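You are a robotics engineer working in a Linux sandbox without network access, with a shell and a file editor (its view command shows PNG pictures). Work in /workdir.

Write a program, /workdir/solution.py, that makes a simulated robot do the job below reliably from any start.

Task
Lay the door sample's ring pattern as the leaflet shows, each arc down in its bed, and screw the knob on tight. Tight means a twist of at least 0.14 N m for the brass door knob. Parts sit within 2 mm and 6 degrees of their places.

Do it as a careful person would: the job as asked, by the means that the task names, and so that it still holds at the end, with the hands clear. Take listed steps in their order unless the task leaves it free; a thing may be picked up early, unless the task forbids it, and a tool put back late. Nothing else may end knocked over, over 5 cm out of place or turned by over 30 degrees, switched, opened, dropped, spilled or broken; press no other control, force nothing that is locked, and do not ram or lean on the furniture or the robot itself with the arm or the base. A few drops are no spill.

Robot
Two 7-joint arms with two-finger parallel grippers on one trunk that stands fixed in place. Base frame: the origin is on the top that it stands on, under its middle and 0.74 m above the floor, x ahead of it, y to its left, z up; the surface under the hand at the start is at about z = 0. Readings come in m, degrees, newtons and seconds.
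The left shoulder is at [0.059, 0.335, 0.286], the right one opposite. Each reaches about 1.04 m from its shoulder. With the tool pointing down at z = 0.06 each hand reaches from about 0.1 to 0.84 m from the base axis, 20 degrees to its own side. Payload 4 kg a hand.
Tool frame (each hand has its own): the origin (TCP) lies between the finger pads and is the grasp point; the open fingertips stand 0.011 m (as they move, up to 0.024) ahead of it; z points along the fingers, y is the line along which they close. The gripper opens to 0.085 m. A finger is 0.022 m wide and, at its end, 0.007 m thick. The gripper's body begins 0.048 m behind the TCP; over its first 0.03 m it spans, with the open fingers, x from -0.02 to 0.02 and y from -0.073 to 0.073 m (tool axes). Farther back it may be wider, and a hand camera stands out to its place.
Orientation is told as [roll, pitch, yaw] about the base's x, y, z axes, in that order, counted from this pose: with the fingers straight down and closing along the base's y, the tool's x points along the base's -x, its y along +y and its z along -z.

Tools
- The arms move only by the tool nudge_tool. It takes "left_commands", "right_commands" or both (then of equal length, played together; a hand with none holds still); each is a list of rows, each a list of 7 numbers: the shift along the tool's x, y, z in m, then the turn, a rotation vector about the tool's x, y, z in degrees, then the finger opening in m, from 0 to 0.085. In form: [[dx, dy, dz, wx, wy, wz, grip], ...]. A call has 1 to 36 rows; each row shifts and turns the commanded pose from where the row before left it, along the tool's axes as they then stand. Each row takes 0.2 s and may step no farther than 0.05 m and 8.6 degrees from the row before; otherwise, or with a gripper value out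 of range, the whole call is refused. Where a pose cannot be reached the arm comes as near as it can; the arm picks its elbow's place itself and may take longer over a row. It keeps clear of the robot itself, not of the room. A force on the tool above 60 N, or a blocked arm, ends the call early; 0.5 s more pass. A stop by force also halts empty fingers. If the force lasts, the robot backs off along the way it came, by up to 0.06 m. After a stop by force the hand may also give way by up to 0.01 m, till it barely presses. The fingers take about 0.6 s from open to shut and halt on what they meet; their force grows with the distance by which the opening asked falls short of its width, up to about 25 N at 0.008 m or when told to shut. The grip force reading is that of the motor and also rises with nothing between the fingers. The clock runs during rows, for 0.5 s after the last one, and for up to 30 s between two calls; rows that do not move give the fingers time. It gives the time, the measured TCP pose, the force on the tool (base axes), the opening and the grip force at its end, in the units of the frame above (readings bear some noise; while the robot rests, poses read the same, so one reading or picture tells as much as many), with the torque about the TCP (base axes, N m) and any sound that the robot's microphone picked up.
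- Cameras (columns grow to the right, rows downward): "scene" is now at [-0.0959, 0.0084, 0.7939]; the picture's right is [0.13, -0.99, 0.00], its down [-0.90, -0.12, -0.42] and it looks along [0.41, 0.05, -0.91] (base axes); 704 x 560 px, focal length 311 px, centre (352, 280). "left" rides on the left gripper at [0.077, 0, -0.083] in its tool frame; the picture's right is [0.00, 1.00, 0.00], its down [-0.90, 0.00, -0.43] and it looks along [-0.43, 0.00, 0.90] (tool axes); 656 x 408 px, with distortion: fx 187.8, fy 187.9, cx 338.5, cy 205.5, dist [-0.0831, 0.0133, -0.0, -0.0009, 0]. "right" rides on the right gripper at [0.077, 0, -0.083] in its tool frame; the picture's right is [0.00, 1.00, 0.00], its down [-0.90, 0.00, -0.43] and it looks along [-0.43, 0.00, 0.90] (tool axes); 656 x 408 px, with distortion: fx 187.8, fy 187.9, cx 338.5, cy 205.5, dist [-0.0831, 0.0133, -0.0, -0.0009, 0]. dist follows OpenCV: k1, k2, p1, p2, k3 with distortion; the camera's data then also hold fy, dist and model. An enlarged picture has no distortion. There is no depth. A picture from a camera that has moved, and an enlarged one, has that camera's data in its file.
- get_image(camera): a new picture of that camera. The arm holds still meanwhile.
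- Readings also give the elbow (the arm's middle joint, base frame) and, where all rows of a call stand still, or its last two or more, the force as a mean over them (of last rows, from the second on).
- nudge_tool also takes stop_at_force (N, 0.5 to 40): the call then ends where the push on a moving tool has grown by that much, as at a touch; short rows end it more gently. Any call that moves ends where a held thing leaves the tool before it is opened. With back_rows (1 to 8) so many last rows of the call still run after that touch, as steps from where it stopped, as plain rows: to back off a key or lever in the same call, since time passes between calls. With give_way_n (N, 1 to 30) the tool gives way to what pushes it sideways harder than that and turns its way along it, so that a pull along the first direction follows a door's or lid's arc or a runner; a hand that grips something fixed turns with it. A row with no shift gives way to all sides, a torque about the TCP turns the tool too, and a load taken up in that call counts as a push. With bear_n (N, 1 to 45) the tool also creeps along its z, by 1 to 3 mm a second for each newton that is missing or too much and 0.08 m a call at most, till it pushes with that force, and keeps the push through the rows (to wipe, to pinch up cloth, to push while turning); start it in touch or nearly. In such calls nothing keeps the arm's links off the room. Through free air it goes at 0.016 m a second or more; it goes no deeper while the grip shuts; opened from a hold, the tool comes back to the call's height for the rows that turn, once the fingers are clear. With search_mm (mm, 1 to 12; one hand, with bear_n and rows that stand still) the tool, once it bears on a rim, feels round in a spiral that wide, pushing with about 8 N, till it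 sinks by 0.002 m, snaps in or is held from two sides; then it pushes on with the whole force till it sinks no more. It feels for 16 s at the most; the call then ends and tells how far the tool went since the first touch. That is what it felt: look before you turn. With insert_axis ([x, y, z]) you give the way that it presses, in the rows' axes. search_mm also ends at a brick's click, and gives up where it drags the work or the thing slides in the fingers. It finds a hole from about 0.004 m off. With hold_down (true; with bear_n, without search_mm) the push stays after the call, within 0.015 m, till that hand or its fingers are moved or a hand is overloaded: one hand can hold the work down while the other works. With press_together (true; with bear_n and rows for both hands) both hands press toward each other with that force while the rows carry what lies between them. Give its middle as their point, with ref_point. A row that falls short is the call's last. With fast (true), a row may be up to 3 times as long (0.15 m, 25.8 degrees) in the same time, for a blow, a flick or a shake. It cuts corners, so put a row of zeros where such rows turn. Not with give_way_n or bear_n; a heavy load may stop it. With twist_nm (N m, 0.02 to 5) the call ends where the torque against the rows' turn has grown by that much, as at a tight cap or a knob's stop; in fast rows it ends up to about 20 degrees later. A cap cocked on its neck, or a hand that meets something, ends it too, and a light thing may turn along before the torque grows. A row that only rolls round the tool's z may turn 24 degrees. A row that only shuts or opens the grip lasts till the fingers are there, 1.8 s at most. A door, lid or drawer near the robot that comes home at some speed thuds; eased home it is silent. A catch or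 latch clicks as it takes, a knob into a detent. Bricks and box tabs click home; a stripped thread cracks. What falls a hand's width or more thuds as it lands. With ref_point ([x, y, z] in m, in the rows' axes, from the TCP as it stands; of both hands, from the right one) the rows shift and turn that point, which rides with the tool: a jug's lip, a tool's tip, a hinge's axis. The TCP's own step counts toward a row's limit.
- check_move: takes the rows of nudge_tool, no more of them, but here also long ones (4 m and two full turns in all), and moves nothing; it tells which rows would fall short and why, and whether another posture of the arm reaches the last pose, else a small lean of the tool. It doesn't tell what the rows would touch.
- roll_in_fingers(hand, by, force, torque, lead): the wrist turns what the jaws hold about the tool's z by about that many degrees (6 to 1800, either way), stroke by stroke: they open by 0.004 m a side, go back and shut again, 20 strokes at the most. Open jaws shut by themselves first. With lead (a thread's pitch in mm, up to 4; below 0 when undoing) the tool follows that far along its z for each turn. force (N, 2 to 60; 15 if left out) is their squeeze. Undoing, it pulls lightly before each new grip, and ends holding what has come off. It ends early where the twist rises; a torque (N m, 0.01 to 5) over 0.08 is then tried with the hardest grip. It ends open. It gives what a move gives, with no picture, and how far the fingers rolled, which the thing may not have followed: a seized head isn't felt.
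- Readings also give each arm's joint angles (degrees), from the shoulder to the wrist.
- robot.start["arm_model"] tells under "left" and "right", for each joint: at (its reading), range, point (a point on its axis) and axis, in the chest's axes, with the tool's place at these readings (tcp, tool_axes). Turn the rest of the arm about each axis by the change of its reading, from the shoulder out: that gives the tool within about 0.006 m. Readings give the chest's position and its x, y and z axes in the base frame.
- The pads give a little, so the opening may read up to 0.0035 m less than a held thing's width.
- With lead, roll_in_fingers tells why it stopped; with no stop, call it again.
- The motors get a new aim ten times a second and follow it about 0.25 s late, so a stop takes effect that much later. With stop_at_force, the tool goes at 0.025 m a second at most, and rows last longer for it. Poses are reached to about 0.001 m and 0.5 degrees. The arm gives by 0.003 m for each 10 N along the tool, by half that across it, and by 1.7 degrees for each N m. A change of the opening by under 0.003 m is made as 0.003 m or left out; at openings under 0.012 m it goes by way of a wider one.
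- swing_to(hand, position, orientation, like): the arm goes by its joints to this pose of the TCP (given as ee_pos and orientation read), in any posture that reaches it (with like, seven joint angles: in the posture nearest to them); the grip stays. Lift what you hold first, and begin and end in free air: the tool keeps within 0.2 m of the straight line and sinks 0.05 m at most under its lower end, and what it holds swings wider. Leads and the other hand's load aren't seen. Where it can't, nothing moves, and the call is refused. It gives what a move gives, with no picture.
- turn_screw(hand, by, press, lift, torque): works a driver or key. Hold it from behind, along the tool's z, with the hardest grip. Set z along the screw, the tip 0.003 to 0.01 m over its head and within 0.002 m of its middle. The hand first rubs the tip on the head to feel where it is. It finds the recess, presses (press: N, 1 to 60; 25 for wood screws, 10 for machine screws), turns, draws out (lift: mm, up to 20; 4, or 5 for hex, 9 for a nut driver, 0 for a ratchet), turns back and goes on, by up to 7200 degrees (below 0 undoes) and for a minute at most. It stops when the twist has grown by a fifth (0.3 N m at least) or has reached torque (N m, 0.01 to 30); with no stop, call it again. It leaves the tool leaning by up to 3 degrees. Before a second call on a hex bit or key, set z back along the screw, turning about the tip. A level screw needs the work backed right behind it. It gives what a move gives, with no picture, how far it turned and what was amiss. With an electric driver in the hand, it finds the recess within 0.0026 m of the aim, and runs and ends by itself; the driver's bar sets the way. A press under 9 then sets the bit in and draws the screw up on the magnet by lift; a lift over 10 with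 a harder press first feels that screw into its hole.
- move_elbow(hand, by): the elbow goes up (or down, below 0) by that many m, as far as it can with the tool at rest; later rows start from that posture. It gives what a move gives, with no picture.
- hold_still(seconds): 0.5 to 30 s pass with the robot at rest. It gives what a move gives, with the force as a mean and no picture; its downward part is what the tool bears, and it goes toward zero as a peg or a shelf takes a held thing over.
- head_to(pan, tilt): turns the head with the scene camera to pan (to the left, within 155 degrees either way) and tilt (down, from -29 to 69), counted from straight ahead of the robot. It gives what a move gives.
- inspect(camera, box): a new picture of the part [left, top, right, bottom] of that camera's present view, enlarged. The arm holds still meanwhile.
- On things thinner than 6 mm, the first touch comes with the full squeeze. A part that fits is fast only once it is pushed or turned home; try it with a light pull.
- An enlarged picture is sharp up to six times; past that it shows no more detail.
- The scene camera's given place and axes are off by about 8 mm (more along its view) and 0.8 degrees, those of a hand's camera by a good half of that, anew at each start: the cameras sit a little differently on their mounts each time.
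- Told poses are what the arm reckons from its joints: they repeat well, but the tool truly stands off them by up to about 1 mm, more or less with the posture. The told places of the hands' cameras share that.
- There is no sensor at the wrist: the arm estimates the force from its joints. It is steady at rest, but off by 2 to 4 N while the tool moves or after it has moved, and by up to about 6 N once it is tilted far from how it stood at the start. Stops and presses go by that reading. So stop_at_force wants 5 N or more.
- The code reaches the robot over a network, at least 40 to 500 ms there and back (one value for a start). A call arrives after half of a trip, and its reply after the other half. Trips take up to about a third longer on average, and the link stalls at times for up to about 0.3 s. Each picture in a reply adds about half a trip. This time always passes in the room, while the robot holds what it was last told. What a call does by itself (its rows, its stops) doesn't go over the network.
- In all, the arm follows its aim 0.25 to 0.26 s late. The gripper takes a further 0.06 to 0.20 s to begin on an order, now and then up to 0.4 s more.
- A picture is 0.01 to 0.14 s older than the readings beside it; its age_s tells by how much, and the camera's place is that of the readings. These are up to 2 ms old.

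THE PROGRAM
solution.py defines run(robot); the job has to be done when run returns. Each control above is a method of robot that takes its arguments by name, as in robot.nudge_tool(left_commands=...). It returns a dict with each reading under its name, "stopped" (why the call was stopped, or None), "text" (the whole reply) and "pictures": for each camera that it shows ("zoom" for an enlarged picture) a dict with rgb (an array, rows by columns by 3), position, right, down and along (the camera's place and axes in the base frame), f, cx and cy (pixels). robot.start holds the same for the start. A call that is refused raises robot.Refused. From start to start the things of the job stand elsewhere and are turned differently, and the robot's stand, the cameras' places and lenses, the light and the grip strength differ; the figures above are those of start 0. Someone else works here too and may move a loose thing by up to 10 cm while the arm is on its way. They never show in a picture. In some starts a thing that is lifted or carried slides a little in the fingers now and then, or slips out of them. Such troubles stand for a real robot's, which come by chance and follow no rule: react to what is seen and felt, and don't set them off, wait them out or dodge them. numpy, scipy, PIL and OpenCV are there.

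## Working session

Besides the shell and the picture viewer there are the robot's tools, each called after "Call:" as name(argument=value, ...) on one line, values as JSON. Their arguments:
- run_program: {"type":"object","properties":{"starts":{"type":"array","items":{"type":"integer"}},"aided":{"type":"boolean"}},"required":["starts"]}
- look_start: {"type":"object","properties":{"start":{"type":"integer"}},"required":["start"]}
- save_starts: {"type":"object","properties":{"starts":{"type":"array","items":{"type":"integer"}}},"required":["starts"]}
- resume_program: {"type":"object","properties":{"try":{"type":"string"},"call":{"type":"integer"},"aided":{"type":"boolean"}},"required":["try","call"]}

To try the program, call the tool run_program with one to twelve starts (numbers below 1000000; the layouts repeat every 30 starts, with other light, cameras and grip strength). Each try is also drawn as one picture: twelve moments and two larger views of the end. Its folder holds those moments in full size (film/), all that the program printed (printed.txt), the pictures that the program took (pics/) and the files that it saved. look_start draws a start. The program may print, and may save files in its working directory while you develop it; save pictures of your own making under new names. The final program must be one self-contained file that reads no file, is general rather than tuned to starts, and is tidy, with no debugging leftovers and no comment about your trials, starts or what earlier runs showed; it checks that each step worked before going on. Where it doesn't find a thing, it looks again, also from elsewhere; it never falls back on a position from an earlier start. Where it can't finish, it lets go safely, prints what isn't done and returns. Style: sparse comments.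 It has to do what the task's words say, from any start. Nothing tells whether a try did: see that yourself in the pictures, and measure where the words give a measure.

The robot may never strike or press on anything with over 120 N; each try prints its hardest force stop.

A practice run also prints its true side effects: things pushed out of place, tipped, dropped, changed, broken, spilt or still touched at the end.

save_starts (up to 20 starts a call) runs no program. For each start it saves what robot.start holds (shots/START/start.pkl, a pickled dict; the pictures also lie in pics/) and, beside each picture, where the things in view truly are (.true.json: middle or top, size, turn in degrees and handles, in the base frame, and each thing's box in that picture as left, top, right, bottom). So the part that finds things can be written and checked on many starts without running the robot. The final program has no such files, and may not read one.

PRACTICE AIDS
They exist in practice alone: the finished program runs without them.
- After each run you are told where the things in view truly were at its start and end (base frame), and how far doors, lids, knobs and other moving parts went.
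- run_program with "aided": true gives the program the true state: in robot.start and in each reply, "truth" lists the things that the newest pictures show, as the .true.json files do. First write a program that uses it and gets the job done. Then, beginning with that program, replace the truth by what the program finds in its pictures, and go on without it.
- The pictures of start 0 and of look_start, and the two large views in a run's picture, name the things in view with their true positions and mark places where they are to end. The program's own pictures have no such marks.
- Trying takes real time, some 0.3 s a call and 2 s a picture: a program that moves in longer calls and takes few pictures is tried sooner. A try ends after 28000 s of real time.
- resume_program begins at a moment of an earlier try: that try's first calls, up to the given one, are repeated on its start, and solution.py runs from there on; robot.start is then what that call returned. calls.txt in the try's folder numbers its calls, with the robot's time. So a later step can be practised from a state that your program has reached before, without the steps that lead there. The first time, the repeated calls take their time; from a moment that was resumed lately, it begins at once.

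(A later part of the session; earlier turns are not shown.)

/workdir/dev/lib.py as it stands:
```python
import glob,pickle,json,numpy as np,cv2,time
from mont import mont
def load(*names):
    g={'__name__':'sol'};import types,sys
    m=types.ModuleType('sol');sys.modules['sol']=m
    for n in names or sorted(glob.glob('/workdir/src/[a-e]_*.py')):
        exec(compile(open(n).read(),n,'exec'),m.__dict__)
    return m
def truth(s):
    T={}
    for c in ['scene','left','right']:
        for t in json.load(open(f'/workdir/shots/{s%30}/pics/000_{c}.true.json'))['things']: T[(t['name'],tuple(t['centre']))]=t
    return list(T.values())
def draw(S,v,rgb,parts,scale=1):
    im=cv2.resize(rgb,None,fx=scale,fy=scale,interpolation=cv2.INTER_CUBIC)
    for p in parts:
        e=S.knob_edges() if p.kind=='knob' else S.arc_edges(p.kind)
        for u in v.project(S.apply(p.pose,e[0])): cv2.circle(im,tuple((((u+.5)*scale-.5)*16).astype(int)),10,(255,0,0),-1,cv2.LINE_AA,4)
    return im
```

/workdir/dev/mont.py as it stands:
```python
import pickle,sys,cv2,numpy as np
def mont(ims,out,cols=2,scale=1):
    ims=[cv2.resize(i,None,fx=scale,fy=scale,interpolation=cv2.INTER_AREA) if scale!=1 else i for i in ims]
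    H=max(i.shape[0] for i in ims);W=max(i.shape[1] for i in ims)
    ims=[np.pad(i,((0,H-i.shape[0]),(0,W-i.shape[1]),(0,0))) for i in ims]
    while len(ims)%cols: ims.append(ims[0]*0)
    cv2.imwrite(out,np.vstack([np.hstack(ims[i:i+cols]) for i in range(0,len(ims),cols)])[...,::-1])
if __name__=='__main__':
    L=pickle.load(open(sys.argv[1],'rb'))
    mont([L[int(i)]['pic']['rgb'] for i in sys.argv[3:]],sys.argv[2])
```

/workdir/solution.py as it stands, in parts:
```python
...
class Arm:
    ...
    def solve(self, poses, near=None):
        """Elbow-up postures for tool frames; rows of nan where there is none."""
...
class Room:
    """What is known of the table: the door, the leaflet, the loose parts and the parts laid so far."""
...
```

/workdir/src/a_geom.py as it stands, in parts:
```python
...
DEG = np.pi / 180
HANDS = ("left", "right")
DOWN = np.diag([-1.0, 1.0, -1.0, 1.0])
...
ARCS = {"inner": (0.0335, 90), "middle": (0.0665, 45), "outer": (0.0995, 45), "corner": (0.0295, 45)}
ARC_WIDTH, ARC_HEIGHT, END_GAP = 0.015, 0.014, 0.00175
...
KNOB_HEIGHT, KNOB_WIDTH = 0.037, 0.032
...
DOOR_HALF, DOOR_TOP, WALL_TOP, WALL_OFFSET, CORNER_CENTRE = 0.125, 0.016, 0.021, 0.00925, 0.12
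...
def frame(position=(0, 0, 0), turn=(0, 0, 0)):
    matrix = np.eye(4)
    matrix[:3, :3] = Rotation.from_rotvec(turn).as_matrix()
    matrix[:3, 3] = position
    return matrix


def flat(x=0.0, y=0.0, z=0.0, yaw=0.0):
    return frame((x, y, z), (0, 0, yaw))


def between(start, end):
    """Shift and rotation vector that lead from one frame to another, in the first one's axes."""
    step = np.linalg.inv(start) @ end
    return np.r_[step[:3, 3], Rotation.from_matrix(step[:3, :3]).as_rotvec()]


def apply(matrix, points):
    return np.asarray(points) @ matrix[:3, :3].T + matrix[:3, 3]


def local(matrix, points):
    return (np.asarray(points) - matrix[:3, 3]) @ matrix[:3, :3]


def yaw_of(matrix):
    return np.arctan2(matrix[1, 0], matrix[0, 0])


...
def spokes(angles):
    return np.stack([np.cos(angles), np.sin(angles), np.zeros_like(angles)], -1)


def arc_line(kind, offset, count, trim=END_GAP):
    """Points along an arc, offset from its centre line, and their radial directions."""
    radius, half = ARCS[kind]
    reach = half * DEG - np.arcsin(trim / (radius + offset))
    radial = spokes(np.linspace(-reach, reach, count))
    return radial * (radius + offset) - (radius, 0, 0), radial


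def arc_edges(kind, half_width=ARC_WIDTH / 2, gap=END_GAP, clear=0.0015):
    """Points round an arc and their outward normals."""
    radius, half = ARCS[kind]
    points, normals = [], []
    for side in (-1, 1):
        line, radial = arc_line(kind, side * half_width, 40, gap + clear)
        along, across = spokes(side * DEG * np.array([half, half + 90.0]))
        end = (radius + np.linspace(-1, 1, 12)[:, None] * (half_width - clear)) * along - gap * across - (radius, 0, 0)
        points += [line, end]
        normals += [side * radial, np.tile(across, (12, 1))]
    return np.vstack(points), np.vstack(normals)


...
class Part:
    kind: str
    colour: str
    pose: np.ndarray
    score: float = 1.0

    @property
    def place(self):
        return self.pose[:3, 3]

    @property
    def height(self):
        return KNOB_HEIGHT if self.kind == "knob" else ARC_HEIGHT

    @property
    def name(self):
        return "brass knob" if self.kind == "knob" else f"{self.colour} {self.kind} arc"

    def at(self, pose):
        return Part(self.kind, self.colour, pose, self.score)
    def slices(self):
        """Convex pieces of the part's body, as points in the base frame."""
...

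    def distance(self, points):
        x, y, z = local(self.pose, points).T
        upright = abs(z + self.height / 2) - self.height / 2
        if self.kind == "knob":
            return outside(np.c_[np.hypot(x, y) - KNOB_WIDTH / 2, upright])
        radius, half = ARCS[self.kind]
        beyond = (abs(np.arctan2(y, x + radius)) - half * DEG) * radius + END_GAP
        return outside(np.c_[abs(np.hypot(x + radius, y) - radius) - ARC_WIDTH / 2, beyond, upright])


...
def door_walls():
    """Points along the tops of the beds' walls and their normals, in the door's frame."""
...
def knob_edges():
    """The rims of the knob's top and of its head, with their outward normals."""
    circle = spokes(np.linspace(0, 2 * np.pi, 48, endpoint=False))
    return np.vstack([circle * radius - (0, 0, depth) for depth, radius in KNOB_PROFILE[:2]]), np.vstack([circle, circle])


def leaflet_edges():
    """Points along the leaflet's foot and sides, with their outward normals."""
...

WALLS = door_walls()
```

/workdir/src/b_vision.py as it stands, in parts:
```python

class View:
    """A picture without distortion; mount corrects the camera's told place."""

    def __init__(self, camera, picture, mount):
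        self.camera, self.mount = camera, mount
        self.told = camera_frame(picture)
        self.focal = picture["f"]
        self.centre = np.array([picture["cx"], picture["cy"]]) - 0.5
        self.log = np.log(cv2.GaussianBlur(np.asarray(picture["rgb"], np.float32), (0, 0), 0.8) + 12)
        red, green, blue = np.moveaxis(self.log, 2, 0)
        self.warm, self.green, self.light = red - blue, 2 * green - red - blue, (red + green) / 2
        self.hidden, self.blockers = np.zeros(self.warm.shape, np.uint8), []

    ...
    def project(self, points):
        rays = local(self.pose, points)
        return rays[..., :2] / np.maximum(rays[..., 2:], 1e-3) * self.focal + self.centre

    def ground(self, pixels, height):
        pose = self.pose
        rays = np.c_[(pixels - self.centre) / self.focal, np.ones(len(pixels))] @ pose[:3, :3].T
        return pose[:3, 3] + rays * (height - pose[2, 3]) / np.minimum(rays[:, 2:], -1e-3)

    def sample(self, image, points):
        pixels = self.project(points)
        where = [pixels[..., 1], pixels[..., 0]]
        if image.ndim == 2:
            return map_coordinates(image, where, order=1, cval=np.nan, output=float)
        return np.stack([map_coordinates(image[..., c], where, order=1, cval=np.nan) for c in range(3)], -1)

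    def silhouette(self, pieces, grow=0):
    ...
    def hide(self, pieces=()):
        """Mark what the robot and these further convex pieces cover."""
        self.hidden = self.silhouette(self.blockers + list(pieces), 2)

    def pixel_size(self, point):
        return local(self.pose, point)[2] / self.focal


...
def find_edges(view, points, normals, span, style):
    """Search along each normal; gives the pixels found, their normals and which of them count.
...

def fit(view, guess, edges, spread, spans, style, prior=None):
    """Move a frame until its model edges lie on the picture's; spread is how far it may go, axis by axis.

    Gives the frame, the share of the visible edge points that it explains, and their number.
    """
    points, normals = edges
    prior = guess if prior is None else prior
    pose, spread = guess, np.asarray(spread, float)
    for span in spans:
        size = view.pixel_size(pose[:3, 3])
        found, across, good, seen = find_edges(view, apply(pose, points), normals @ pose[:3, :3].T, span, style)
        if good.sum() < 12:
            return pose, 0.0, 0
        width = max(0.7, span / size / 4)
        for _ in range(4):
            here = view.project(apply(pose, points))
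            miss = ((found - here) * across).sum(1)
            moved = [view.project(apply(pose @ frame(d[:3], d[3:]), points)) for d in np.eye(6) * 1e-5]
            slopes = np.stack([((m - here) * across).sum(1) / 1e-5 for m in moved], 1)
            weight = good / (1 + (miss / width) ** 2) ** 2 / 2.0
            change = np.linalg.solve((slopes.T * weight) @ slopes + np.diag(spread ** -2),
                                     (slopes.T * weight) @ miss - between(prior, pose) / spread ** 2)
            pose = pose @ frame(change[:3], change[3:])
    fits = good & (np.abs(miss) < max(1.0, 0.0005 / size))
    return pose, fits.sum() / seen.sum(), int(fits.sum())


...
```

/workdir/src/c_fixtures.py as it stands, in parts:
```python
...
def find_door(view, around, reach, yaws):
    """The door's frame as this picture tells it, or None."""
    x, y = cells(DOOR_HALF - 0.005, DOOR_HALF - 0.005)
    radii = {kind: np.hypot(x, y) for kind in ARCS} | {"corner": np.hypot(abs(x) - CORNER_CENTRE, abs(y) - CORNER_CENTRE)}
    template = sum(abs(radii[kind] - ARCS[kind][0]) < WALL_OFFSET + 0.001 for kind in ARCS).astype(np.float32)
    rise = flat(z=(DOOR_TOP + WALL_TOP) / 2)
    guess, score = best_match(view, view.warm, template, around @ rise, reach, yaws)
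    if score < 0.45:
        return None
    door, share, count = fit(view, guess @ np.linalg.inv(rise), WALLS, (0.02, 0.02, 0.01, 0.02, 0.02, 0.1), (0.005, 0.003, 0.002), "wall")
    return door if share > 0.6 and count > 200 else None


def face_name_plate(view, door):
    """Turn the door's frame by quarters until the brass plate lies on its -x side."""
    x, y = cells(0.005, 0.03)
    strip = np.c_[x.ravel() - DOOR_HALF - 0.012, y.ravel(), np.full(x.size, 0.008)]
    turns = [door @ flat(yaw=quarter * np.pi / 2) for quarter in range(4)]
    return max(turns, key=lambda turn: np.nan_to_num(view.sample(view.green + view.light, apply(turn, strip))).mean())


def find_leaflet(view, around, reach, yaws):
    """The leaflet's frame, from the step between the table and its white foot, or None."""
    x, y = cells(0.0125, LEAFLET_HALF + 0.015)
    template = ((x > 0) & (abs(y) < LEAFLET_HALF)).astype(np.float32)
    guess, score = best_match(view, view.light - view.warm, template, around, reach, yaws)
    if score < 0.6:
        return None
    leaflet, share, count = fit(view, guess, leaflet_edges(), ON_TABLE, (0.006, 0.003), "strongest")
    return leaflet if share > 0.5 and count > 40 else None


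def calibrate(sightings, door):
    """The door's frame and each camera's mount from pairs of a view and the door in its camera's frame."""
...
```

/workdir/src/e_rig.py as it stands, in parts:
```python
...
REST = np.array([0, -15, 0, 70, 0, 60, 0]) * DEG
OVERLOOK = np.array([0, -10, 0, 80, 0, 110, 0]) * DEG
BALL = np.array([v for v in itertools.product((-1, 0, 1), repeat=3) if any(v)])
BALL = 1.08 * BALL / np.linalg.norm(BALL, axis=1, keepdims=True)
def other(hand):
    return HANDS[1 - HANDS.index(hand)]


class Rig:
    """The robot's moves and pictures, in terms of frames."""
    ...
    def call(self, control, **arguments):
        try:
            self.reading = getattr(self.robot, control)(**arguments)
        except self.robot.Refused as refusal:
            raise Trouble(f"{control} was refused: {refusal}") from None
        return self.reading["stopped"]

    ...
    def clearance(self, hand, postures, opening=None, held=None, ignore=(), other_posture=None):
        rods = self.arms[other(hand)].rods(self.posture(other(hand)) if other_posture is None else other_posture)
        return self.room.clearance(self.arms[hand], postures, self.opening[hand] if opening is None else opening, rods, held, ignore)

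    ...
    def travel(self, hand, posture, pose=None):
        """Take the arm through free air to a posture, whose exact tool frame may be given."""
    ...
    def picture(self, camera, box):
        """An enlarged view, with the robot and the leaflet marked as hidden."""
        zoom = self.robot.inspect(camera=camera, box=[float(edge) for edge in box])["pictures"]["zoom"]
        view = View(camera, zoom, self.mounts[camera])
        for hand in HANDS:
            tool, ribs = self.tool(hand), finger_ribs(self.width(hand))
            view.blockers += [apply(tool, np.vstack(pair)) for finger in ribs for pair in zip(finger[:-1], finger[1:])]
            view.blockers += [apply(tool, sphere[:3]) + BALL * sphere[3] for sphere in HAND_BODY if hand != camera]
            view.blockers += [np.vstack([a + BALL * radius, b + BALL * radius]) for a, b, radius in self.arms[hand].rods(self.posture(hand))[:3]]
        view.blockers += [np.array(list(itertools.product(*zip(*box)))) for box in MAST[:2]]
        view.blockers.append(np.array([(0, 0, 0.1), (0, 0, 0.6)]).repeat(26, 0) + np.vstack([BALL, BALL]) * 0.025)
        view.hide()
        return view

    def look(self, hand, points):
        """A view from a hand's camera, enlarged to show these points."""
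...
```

View /workdir/v/a.png

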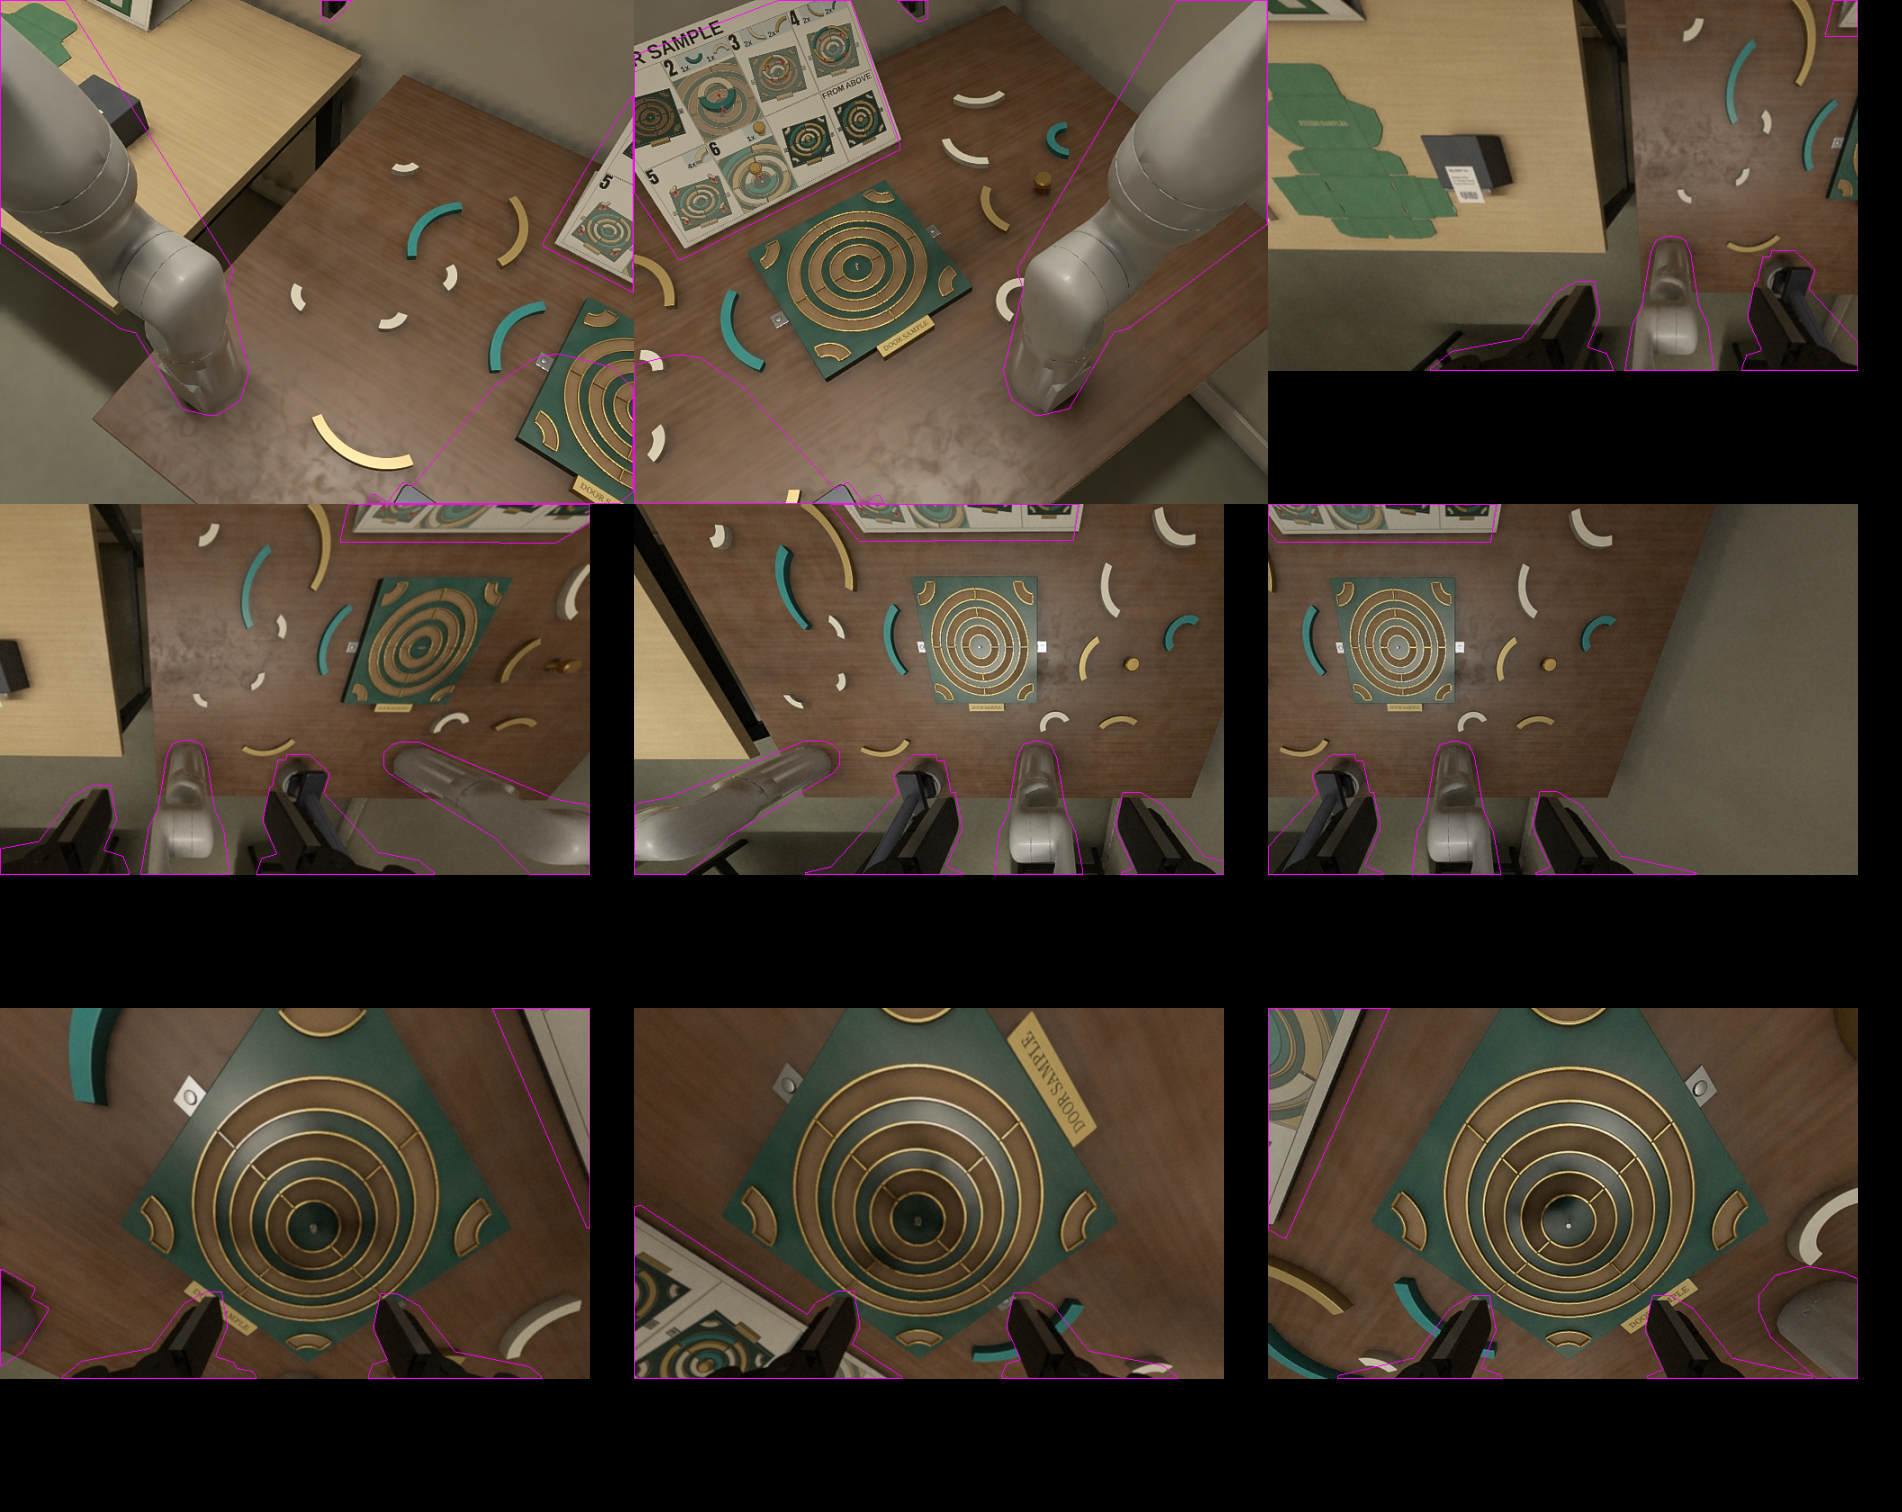

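```bash
cd /workdir/dev; python3 - <<'E'
from lib import *
L=pickle.load(open('../runs/005_start0/log.pkl','rb'));print([(i,l['tag'],round(l['pic']['f'])) for i,l in enumerate(L)][12:])
L2=pickle.load(open('../runs/006_start0/log.pkl','rb'));print([(i,l['tag'],round(l['pic']['f'])) for i,l in enumerate(L2)][6:])
k=[l['pic']['rgb'] for l in L if 'knob' in l['tag']][:2]+[L2[7]['pic']['rgb']]
mont(k,'../v/a.png',cols=3,scale=.8)
E
```

```text
[(12, 'obl', 1091), (13, 'obl', 1091), (14, 'teal inner arc[0.325, -0.379, 0.007]', 346), (15, 'teal inner arc[0.325, -0.379, 0.007]', 346), (16, 'gold middle arc[0.439, -0.443, 0.007]', 346), (17, 'gold middle arc[0.439, -0.443, 0.007]', 346), (18, 'gold middle arc[0.442, -0.219, 0.007]', 346), (19, 'gold middle arc[0.442, -0.219, 0.007]', 346), (20, 'teal outer arc[0.268, 0.242, 0.007]', 346), (21, 'teal outer arc[0.268, 0.242, 0.007]', 346), (22, 'gold outer arc[0.344, 0.267, 0.007]', 346), (23, 'gold outer arc[0.344, 0.267, 0.007]', 346), (24, 'brass door knob[0.319, -0.202, 0.019]', 346), (25, 'brass door knob[0.319, -0.202, 0.019]', 346)]
[(6, 'door', 271), (7, 'knob', 1091), (8, 'hand', 407), (9, 'hand', 407), (10, 'hand', 407), (11, 'fingers', 267), (12, 'hand', 407), (13, 'mast', 282)]
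```

View /workdir/v/a.png

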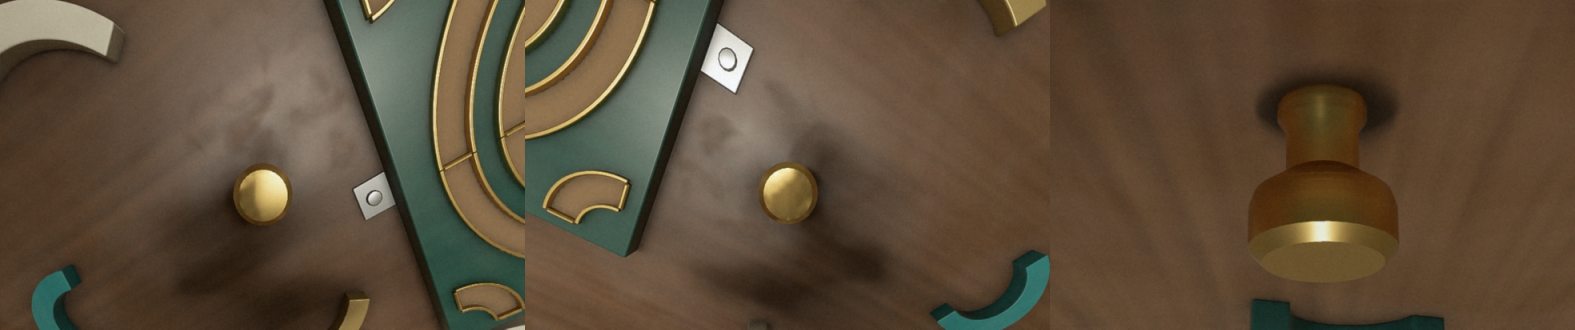

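```bash
cd /workdir; python3 - <<'E'
p='src/b_vision.py';s=open(p).read()
i=s.index('def fit(view');s=s[:i]+'''def fit(view, guess, groups, spread, spans, prior=None):
    """Move a frame until its model edges lie on the picture's; spread is how far it may go, axis by axis.

    groups are (points, normals, style). Gives the frame, which points it explains and which are in sight.
    """
    points = np.vstack([group[0] for group in groups])
    prior = guess if prior is None else prior
    pose, spread = guess, np.asarray(spread, float)
    for span in spans:
        size = view.pixel_size(apply(pose, points.mean(0)))
        searches = [find_edges(view, apply(pose, line), normals @ pose[:3, :3].T, span, style) for line, normals, style in groups]
        found, across, good, seen = (np.concatenate(column) for column in zip(*searches))
        if good.sum() < 12:
            return pose, np.zeros_like(good), seen
        width = max(0.7, span / size / 4)
        for _ in range(4):
            here = view.project(apply(pose, points))
            miss = ((found - here) * across).sum(1)
            slopes = np.stack([((view.project(apply(pose @ nudge, points)) - here) * across).sum(1) / 1e-5 for nudge in NUDGES], 1)
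            weight = good / (1 + (miss / width) ** 2) ** 2 / 2.0
            change = np.linalg.solve((slopes.T * weight) @ slopes + np.diag(spread ** -2),
                                     (slopes.T * weight) @ miss - between(prior, pose) / spread ** 2)
            pose = pose @ frame(change[:3], change[3:])
    return pose, good & (np.abs(miss) < max(1.0, 0.0005 / size)), seen


def share(fits, seen):
    return fits.sum() / max(1, seen.sum())


def fit_part(view, part, spread, spans):
    """The part where the picture shows it; its score is the share of its edges in sight that fit."""
    edges = knob_edges() if part.kind == "knob" else arc_edges(part.kind)
    pose, fits, seen = fit(view, part.pose, [(*edges, "strongest" if part.kind == "knob" else "first")], spread, spans)
    return Part(part.kind, part.colour, pose, share(fits, seen) * (fits.sum() > 20)), fits, seen


def arc_colour(view, part):
    """The colour of an arc's top face, or None if that isn't one even colour of the set."""
    face = apply(part.pose, np.vstack([arc_line(part.kind, offset, 25, 0.005)[0] for offset in (-0.003, 0, 0.003)]))
    face = face[view.sample(view.hidden, face) == 0]
    if len(face) < 9:
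        return None
    tones = np.c_[view.sample(view.warm, face), view.sample(view.green, face)]
    warm, green = np.median(tones, axis=0) - view.tint
    part.tone = (warm, green, np.median(view.sample(view.light, face)), np.percentile(abs(tones - np.median(tones, axis=0)).max(1), 90))
    return "teal" if warm < -0.0 and green > 0.15 else "gold" if warm + 2 * green > 0.75 else "cream"


def arc_guesses(view, top):
    """Smooth patches of the picture that have about the shape of an arc's top face at this height."""
    slope = np.sqrt((cv2.Sobel(view.log, -1, 1, 0) ** 2 + cv2.Sobel(view.log, -1, 0, 1) ** 2).mean(2)) / 8
    models = {kind: arc_line(kind, 0, 60)[0] for kind in ARCS}
    for limit in (0.02, 0.035, 0.055, 0.085):
        smooth = ((slope < limit) & (view.hidden == 0)).astype(np.uint8)
        _, labels, stats, _ = cv2.connectedComponentsWithStats(smooth, connectivity=4)
        for label in 1 + np.flatnonzero((stats[1:, 4] > 15) & (stats[1:, 4] < 60000)):
            left, upper, width, height, area = stats[label]
            pixels = np.argwhere(labels[upper:upper + height, left:left + width] == label)[::1 + area // 600, ::-1]
            patch = view.ground(pixels + (left, upper), top)
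            middle = patch.mean(0)
            variances, axes = np.linalg.eigh(np.cov(patch[:, :2].T))
            across, along = ((patch - middle)[:, :2] @ axes).T
            outward = axes[:, 0] * (-1 if (across * along ** 2).mean() > 0 else 1)
            for kind, line in models.items():
                if not 0.7 < np.sqrt(variances[1]) / line[:, 1].std() < 1.3:
                    continue
                pose = flat(*middle, np.arctan2(outward[1], outward[0])) @ frame(-line.mean(0))
                radius = ARCS[kind][0]
                offset = np.linalg.norm(local(pose, patch) + (radius, 0, 0), axis=1) - radius
                if np.sqrt((offset ** 2).mean()) < 0.0058:
                    yield Part(kind, None, pose)


def find_arcs(view, wanted, top=ARC_HEIGHT, spread=ON_TABLE):
    """Arcs that a picture shows whole, at places for which wanted(point) holds."""
    found = []
    for guess in arc_guesses(view, top):
        if not wanted(guess.place) or view.pixel_size(guess.place) > 0.002:
            continue
        if any(part.score > 0.9 and part.distance(guess.place[None])[0] < 0.002 and part.length >= guess.length for part in found):
            continue
        part, fits, seen = fit_part(view, guess, spread, (0.006, 0.004, 0.002))
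        sides = [fits[side].mean() for side in ARC_SIDES]
        if part.score > 0.7 and min(sides) > 0.3:
            part.colour = arc_colour(view, part)
            part.sides = sides
            found.append(part)
    return distinct(found)


def distinct(parts):
    """The parts without those that overlap a better one."""
    kept = []
    for part in sorted(parts, key=lambda part: -part.score - part.length):
        if all(other.distance(part.core()).min() > 0 for other in kept):
            kept.append(part)
    return kept


def find_knobs(view, wanted):
    """Brass blobs with the outline of a standing knob."""
    brass = (view.green > view.tint[1] + 0.15) & (view.warm > view.tint[0] + 0.15) & (view.hidden == 0)
    count, labels, stats, middles = cv2.connectedComponentsWithStats(cv2.morphologyEx(brass.astype(np.uint8), cv2.MORPH_OPEN, np.ones((3, 3))))
    found = []
    for label in range(1, count):
        place = view.ground(middles[label:label + 1], 0.024)[0]
        if not wanted(place) or not 0.0004 < stats[label, 4] * view.pixel_size(place) ** 2 < 0.003:
            continue
        knob = Part("knob", "brass", flat(*place[:2], KNOB_HEIGHT))
        shape = view.silhouette(knob.slices()) > 0
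        if not shape.any():
            continue
        knob.pose[:2, 3] += (place - view.ground(np.argwhere(shape)[:, ::-1].mean(0)[None], 0.024)[0])[:2]
        shape, blob = view.silhouette(knob.slices()) > 0, labels == label
        overlap = (shape & blob).sum() / (shape | blob).sum()
        if overlap > 0.5:
            knob = fit_part(view, knob, ON_TABLE, (0.005, 0.003, 0.0012))[0]
            knob.sides = overlap
            found.append(knob)
    return found
'''
s=s.replace('''
class View:''','''

NUDGES = [frame(step[:3], step[3:]) for step in np.eye(6) * 1e-5]
ON_TABLE = (0.02, 0.02, 1e-4, 1e-4, 1e-4, 0.5)
ANYHOW = (0.02, 0.02, 0.02, 0.3, 0.3, 0.5)


class View:''')
s=s.replace("self.camera, self.mount = camera, mount","self.camera, self.mount, self.tint = camera, mount, np.zeros(2)")
open(p,'w').write(s)
p='src/c_fixtures.py';s=open(p).read()
s=s.replace('''door, share, count = fit(view, guess @ np.linalg.inv(rise), WALLS, (0.02, 0.02, 0.01, 0.02, 0.02, 0.1), (0.005, 0.003, 0.002), "wall")
    return door if share > 0.6 and count > 200 else None''','''door, fits, seen = fit(view, guess @ np.linalg.inv(rise), [WALLS], (0.02, 0.02, 0.01, 0.02, 0.02, 0.1), (0.005, 0.003, 0.002))
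    return door if share(fits, seen) > 0.6 and fits.sum() > 200 else None''')
s=s.replace('''leaflet, share, count = fit(view, guess, leaflet_edges(), ON_TABLE, (0.006, 0.003), "strongest")
    return leaflet if share > 0.5 and count > 40 else None''','''leaflet, fits, seen = fit(view, guess, [(*leaflet_edges(), "strongest")], ON_TABLE, (0.006, 0.003))
    return leaflet if share(fits, seen) > 0.5 and fits.sum() > 40 else None''')
open(p,'w').write(s)
p='src/a_geom.py';s=open(p).read()
s=s.replace("WALLS = door_walls()",'WALLS = (*door_walls(), "wall")')
s=s.replace('''def arc_edges(kind''','''ARC_SIDES = (slice(0, 40), slice(40, 52), slice(52, 92), slice(92, 104))


def arc_edges(kind''')
s=s.replace('''    @property
    def name(self):''','''    @property
    def length(self):
        return KNOB_WIDTH if self.kind == "knob" else 2 * ARCS[self.kind][0] * ARCS[self.kind][1] * DEG

    @property
    def name(self):''')
s=s.replace('''    def distance(self, points):''','''    def core(self):
        """Points along the middle of the part's body."""
        line = np.zeros((1, 3)) if self.kind == "knob" else arc_line(self.kind, 0, 15, 0.005)[0]
        return apply(self.pose, line - (0, 0, 0.007))

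    def distance(self, points):''')
open(p,'w').write(s)
p='src/e_rig.py';s=open(p).read()
s=s.replace("np.array([(0, 0, 0.1), (0, 0, 0.6)]).repeat(26, 0) + np.vstack([BALL, BALL]) * 0.025","np.array([(0, 0, 0.1), (-0.08, 0, 0.5)]).repeat(26, 0) + np.vstack([BALL, BALL]) * 0.025")
open(p,'w').write(s)
E
cat > dev/hook.py <<'E'


import pickle as _pickle
LOG=[]
class Spy:
    def __init__(s,robot): s.robot=robot;s.start=robot.start;s.Refused=robot.Refused;s.last=robot.start;s.zoom=None
    def __getattr__(s,n):
        def f(**k):
            r=getattr(s.robot,n)(**k)
            if n=='inspect': s.zoom=r
            elif n!='check_move': s.last=r
            return r
        return f
_picture=Rig.picture
def _pic(rig,camera,box):
    v=_picture(rig,camera,box);z=dict(rig.robot.zoom['pictures']['zoom'])
    z['rgb']=cv2.imencode('.png',z['rgb'])[1]
    import inspect as _i
    LOG.append(dict(h=camera,pic=z,mount=v.mount,tint=v.tint,blockers=[np.float32(b) for b in v.blockers],tag='/'.join(f.function for f in _i.stack(0)[1:5]),truth=rig.robot.zoom.get('truth'),
      r={k:x for k,x in rig.reading.items() if k not in('pictures','truth','text','arm_model')},door=rig.room.door,leaflet=rig.room.leaflet,
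      held=[(p.kind,p.colour,p.pose) for p in [rig.held.get(camera)] if p],laid=[(p.kind,p.colour,p.pose) for p in rig.room.laid],loose=[(p.kind,p.colour,p.pose) for p in rig.room.loose]))
    return v
Rig.picture=_pic
def save(**k): _pickle.dump(dict(log=LOG,**k),open('log.pkl','wb'))
E
cat > dev/x1.py <<'E'
def run(robot):
    robot=Spy(robot);room=Room();rig=Rig(robot,room)
    for h in HANDS: rig.travel(h,OVERLOOK)
    a=rig.lenses['scene']['f']/640
    views=[]
    for pan,tilt in ((30,54),(-30,54),(0,58)):
        rig.call('head_to',pan=pan,tilt=tilt)
        views.append(rig.picture('scene',[352-352*a,280-280*a,352+352*a,280+280*a]))
    v=views[-1]
    d=face_name_plate(v,find_door(v,flat(.35,0),.33,np.arange(-45,45,5)*DEG))
    sight=[(v,np.linalg.inv(v.pose)@d)]
    room.door=flat(*d[:2,3],0,yaw_of(d))
    room.leaflet=find_leaflet(v,flat(d[0,3]+.2,d[1,3]),.15,np.arange(-30,31,2)*DEG)
    for h,s in zip(HANDS,(1,-1)):
        for x in ((0.0,.34),(.26,.62)): rig.look(h,[(u,d[1,3]+s*w,0) for u in x for w in (.02,.62)])
    corners=apply(room.door,spokes(np.arange(8)*np.pi/4)*.135+(0,0,DOOR_TOP))
    for h in HANDS:
        poses=[room.door@flat(z=.13,yaw=y*DEG)@DOWN@frame((-.03,0,0)) for y in range(0,360,90)]
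        Q=rig.arms[h].solve(poses)
        rig.travel(other(h),REST)
        ok=sorted([i for i in range(4) if np.isfinite(Q[i]).all() and rig.clearance(h,Q[i])[0]>.03],key=lambda i:Q[i][6])
        for i in ok[:3]:
            rig.travel(h,Q[i],poses[i])
            v=rig.look(h,corners)
            d=find_door(v,room.door,.04,np.array([-3,0,3])*DEG)
            if d is not None: sight.append((v,np.linalg.inv(v.pose)@d))
            else: print('no door',h,i)
        room.door,m=calibrate(sight,room.door);rig.mounts.update(m)
    print(room.door[:2,3].round(4),round(yaw_of(room.door)/DEG,2),len(sight),np.abs([between(room.door,v.told@m[v.camera]@s)*np.r_[[1e3]*3,[1/DEG]*3] for v,s in sight[1:]]).max(0).round(2))
    save(door=room.door,leaflet=room.leaflet,mounts=m)
E
cat src/[a-e]_*.py dev/hook.py dev/x1.py > solution.py
```

```text
(no output)
```

Call:
run_program(starts=[60,66,74,77], aided=true)

```text
start 60: the program ran to its end; ended at 69 s after 29 calls; force stops 0; side effects: none; picture: runs/011_start60/film.png
truly, at the start (base frame, m): cream inner arc middle [0.208, -0.43, 0.007], turned -31.0 degrees; teal inner arc middle [0.325, -0.379, 0.007], turned 160.0 degrees; gold middle arc middle [0.439, -0.443, 0.007], turned -167.0 degrees; cream middle arc middle [0.199, -0.273, 0.007], turned 76.0 degrees; gold middle arc middle [0.442, -0.219, 0.007], turned -72.0 degrees; cream middle arc middle [0.516, -0.089, 0.007], turned 77.0 degrees; teal outer arc middle [0.268, 0.242, 0.007], turned -89.0 degrees; gold outer arc middle [0.06, 0.17, 0.007], turned -87.0 degrees; teal outer arc middle [0.593, 0.408, 0.007], turned 47.0 degrees; gold outer arc middle [0.344, 0.267, 0.007], turned -103.0 degrees; cream corner arc middle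 [0.397, 0.403, 0.007], turned 127.0 degrees; cream corner arc middle [0.122, 0.041, 0.007], turned -89.0 degrees; cream corner arc middle [0.475, 0.251, 0.007], turned -21.0 degrees; brass door knob middle [0.319, -0.202, 0.019], turned -48.0 degrees; door sample leaflet middle [0.659, 0.027, 0.133], turned -91.0 degrees
truly, at the end (base frame, m): cream inner arc middle [0.208, -0.43, 0.007], turned -31.0 degrees; teal inner arc middle [0.325, -0.379, 0.007], turned 160.0 degrees; gold middle arc middle [0.439, -0.443, 0.007], turned -167.0 degrees; cream middle arc middle [0.199, -0.273, 0.007], turned 76.0 degrees; gold middle arc middle [0.442, -0.219, 0.007], turned -72.0 degrees; cream middle arc middle [0.516, -0.089, 0.007], turned 77.0 degrees; teal outer arc middle [0.268, 0.242, 0.007], turned -89.0 degrees; gold outer arc middle [0.06, 0.17, 0.007], turned -87.0 degrees; teal outer arc middle [0.593, 0.408, 0.007], turned 47.0 degrees; gold outer arc middle [0.344, 0.267, 0.007], turned -103.0 degrees; cream corner arc middle [0.397, 0.403, 0.007], turned 127.0 degrees; cream corner arc middle [0.122, 0.041, 0.007], turned -89.0 degrees; cream corner arc middle [0.475, 0.251, 0.007], turned -21.0 degrees; brass door knob middle [0.319, -0.202, 0.019], turned -48.0 degrees; door sample leaflet middle [0.659, 0.027, 0.133], turned -91.0 degrees
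no door right 1
no door right 2
no door right 3
[ 3.6e-01 -3.0e-04] 0.49 4 [0.08 0.21 0.5  0.11 0.15 0.03]

start 66: the program ran to its end; ended at 70 s after 30 calls; force stops 0; side effects: none; picture: runs/011_start66/film.png
truly, at the start (base frame, m): cream inner arc middle [0.213, -0.353, 0.007], turned 141.0 degrees; teal inner arc middle [0.364, -0.379, 0.007], turned -49.0 degrees; gold middle arc middle [0.347, -0.518, 0.007], turned 143.0 degrees; cream middle arc middle [0.395, -0.277, 0.007], turned 1.0 degrees; gold middle arc middle [0.093, -0.239, 0.007], turned 166.0 degrees; cream middle arc middle [0.539, -0.377, 0.007], turned -46.0 degrees; teal outer arc middle [0.361, 0.433, 0.007], turned 11.0 degrees; gold outer arc middle [0.191, 0.374, 0.007], turned 56.0 degrees; teal outer arc middle [0.495, 0.241, 0.007], turned 177.0 degrees; gold outer arc middle [0.256, 0.151, 0.007], turned -159.0 degrees; cream corner arc middle [0.297, 0.235, 0.007], turned -31.0 degrees; cream corner arc middle [0.376, 0.237, 0.007], turned 141.0 degrees; cream corner arc middle [0.138, 0.235, 0.007], turned -29.0 degrees; cream corner arc middle [0.354, 0.349, 0.007], turned 84.0 degrees; brass door knob middle [0.119, -0.127, 0.019], turned -149.0 degrees; door sample leaflet middle [0.582, -0.059, 0.133], turned -96.0 degrees
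truly, at the end (base frame, m): cream inner arc middle [0.213, -0.353, 0.007], turned 141.0 degrees; teal inner arc middle [0.364, -0.379, 0.007], turned -49.0 degrees; gold middle arc middle [0.347, -0.518, 0.007], turned 143.0 degrees; cream middle arc middle [0.395, -0.277, 0.007], turned 1.0 degrees; gold middle arc middle [0.093, -0.239, 0.007], turned 166.0 degrees; cream middle arc middle [0.539, -0.377, 0.007], turned -46.0 degrees; teal outer arc middle [0.361, 0.433, 0.007], turned 11.0 degrees; gold outer arc middle [0.191, 0.374, 0.007], turned 56.0 degrees; teal outer arc middle [0.495, 0.241, 0.007], turned 177.0 degrees; gold outer arc middle [0.256, 0.151, 0.007], turned -159.0 degrees; cream corner arc middle [0.297, 0.235, 0.007], turned -31.0 degrees; cream corner arc middle [0.376, 0.237, 0.007], turned 141.0 degrees; cream corner arc middle [0.138, 0.235, 0.007], turned -29.0 degrees; cream corner arc middle [0.354, 0.349, 0.007], turned 84.0 degrees; brass door knob middle [0.119, -0.127, 0.019], turned -149.0 degrees; door sample leaflet middle [0.582, -0.059, 0.133], turned -96.0 degrees
no door left 3
no door left 2
no door left 1
[ 0.3102 -0.05  ] -0.07 4 [0.16 0.19 0.43 0.26 0.22 0.08]

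start 74: the program ran to its end; ended at 69 s after 31 calls; force stops 0; side effects: none; picture: runs/011_start74/film.png
truly, at the start (base frame, m): cream inner arc middle [0.229, -0.477, 0.007], turned -42.0 degrees; teal inner arc middle [0.48, -0.589, 0.007], turned 180.0 degrees; gold middle arc middle [0.155, -0.322, 0.007], turned 90.0 degrees; cream middle arc middle [0.369, -0.597, 0.007], turned 106.0 degrees; gold middle arc middle [0.332, -0.429, 0.007], turned -80.0 degrees; cream middle arc middle [0.421, -0.475, 0.007], turned 50.0 degrees; teal outer arc middle [0.09, -0.144, 0.007], turned -18.0 degrees; gold outer arc middle [0.402, 0.055, 0.007], turned -87.0 degrees; teal outer arc middle [0.474, 0.07, 0.007], turned -90.0 degrees; gold outer arc middle [0.296, 0.075, 0.007], turned -133.0 degrees; cream corner arc middle [0.148, 0.19, 0.007], turned 19.0 degrees; cream corner arc middle [0.102, 0.033, 0.007], turned -36.0 degrees; cream corner arc middle [0.557, 0.097, 0.007], turned 37.0 degrees; cream corner arc middle [0.317, 0.248, 0.007], turned -127.0 degrees; brass door knob middle [0.047, -0.433, 0.019], turned -106.0 degrees; door sample leaflet middle [0.661, -0.202, 0.133], turned -89.0 degrees
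truly, at the end (base frame, m): cream inner arc middle [0.229, -0.477, 0.007], turned -42.0 degrees; teal inner arc middle [0.48, -0.589, 0.007], turned 180.0 degrees; gold middle arc middle [0.155, -0.322, 0.007], turned 90.0 degrees; cream middle arc middle [0.369, -0.597, 0.007], turned 106.0 degrees; gold middle arc middle [0.332, -0.429, 0.007], turned -80.0 degrees; cream middle arc middle [0.421, -0.475, 0.007], turned 50.0 degrees; teal outer arc middle [0.09, -0.144, 0.007], turned -18.0 degrees; gold outer arc middle [0.402, 0.055, 0.007], turned -87.0 degrees; teal outer arc middle [0.474, 0.07, 0.007], turned -90.0 degrees; gold outer arc middle [0.296, 0.075, 0.007], turned -133.0 degrees; cream corner arc middle [0.148, 0.19, 0.007], turned 19.0 degrees; cream corner arc middle [0.102, 0.033, 0.007], turned -36.0 degrees; cream corner arc middle [0.557, 0.097, 0.007], turned 37.0 degrees; cream corner arc middle [0.317, 0.248, 0.007], turned -127.0 degrees; brass door knob middle [0.047, -0.433, 0.019], turned -106.0 degrees; door sample leaflet middle [0.661, -0.202, 0.133], turned -89.0 degrees
[ 0.3609 -0.1999] 0.15 7 [0.3  0.14 0.3  0.18 0.29 0.05]

start 77: the program ran to its end; ended at 74 s after 31 calls; force stops 0; side effects: none; picture: runs/011_start77/film.png
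truly, at the start (base frame, m): cream inner arc middle [0.388, -0.486, 0.007], turned 84.0 degrees; teal inner arc middle [0.128, -0.478, 0.007], turned -47.0 degrees; gold middle arc middle [0.187, -0.629, 0.007], turned -91.0 degrees; cream middle arc middle [0.19, -0.345, 0.007], turned 130.0 degrees; gold middle arc middle [0.296, -0.492, 0.007], turned 42.0 degrees; cream middle arc middle [0.592, -0.466, 0.007], turned -152.0 degrees; teal outer arc middle [0.324, 0.152, 0.007], turned -2.0 degrees; gold outer arc middle [0.473, -0.017, 0.007], turned -130.0 degrees; teal outer arc middle [0.139, 0.005, 0.007], turned 123.0 degrees; gold outer arc middle [0.496, 0.332, 0.007], turned -17.0 degrees; cream corner arc middle [0.247, 0.086, 0.007], turned -90.0 degrees; cream corner arc middle [0.497, 0.237, 0.007], turned -81.0 degrees; cream corner arc middle [0.25, 0.264, 0.007], turned -59.0 degrees; cream corner arc middle [0.339, 0.247, 0.007], turned 167.0 degrees; brass door knob middle [0.384, -0.389, 0.019], turned 80.0 degrees; door sample leaflet middle [0.664, -0.082, 0.133], turned -91.0 degrees
truly, at the end (base frame, m): cream inner arc middle [0.388, -0.486, 0.007], turned 84.0 degrees; cream middle arc middle [0.19, -0.345, 0.007], turned 130.0 degrees; gold middle arc middle [0.296, -0.492, 0.007], turned 42.0 degrees; cream middle arc middle [0.592, -0.466, 0.007], turned -152.0 degrees; teal outer arc middle [0.324, 0.152, 0.007], turned -2.0 degrees; gold outer arc middle [0.473, -0.017, 0.007], turned -130.0 degrees; teal outer arc middle [0.139, 0.005, 0.007], turned 123.0 degrees; gold outer arc middle [0.496, 0.332, 0.007], turned -17.0 degrees; cream corner arc middle [0.247, 0.086, 0.007], turned -90.0 degrees; cream corner arc middle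 [0.497, 0.237, 0.007], turned -81.0 degrees; cream corner arc middle [0.25, 0.264, 0.007], turned -59.0 degrees; cream corner arc middle [0.339, 0.247, 0.007], turned 167.0 degrees; brass door knob middle [0.384, -0.389, 0.019], turned 80.0 degrees; door sample leaflet middle [0.664, -0.082, 0.133], turned -91.0 degrees
[ 0.3598 -0.2004] 0.12 7 [1.09 0.25 0.55 0.13 0.24 0.05]
```

```bash
cd /workdir/dev; cat >> lib.py <<'E'
def logof(run):
    L=pickle.load(open(glob.glob(f'/workdir/runs/{run}*')[0]+'/log.pkl','rb'))
    for l in L['log']: l['pic']['rgb']=cv2.imdecode(l['pic']['rgb'],1)
    return L
def view(S,l,mounts=None):
    v=S.View(l['h'],l['pic'],l['mount'] if mounts is None else mounts.get(l['h'],np.eye(4)));v.blockers=l['blockers'];v.tint=l['tint'];v.hide();return v
def mm(S,a,b): return (S.between(a,b)*np.r_[[1e3]*3,[1/S.DEG]*3]).round(1)
def dots(v,rgb,P,ok=None,scale=1,col=(255,0,0)):
    im=cv2.resize(rgb,None,fx=scale,fy=scale,interpolation=cv2.INTER_CUBIC) if scale!=1 else rgb.copy()
    for i,u in enumerate(v.project(P)):
        if abs(u).max()<5000: cv2.circle(im,tuple((((u+.5)*scale-.5)*16).astype(int)),12,col if ok is None or not ok[i] else (0,255,0),-1,cv2.LINE_AA,4)
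    return im
E
cat > t5.py <<'E'
from lib import *
S=load();ims=[]
for run,i in (('011_start60',10),('011_start66',7),('011_start77',10)):
    L=logof(run);l=L['log'][i];v=view(S,l)
    bm=S.best_match
    def spy(*a,**k):
        r=bm(*a,**k);print('match',round(r[1],2),mm(S,L['door'],r[0]));return r
    S.best_match=spy;f=S.fit
    def spy2(*a,**k):
        r=f(*a,**k);print('fit',mm(S,L['door'],r[0]),r[1].sum(),r[2].sum());ims.append(dots(v,l['pic']['rgb'],S.apply(r[0],S.WALLS[0]),r[1]));return r
    S.fit=spy2
    if S.find_door(v,l['door'],.04,np.array([-3,0,3])*S.DEG) is None and len(ims)==0: ims.append(l['pic']['rgb'])
    S.best_match=bm;S.fit=f
mont(ims,'../v/a.png',cols=3,scale=1)
E
python3 t5.py
```

```text
match 0.22 [ 5.  10.  18.5  0.   0.   0. ]
match 0.41 [ 0.9 -5.2 18.5  0.   0.   1. ]
match 0.53 [ 0.9  2.6 18.5  0.   0.   0.2]
fit [  2.8   7.1 -13.5  -0.1  -0.5  -0.2] 649 664
```

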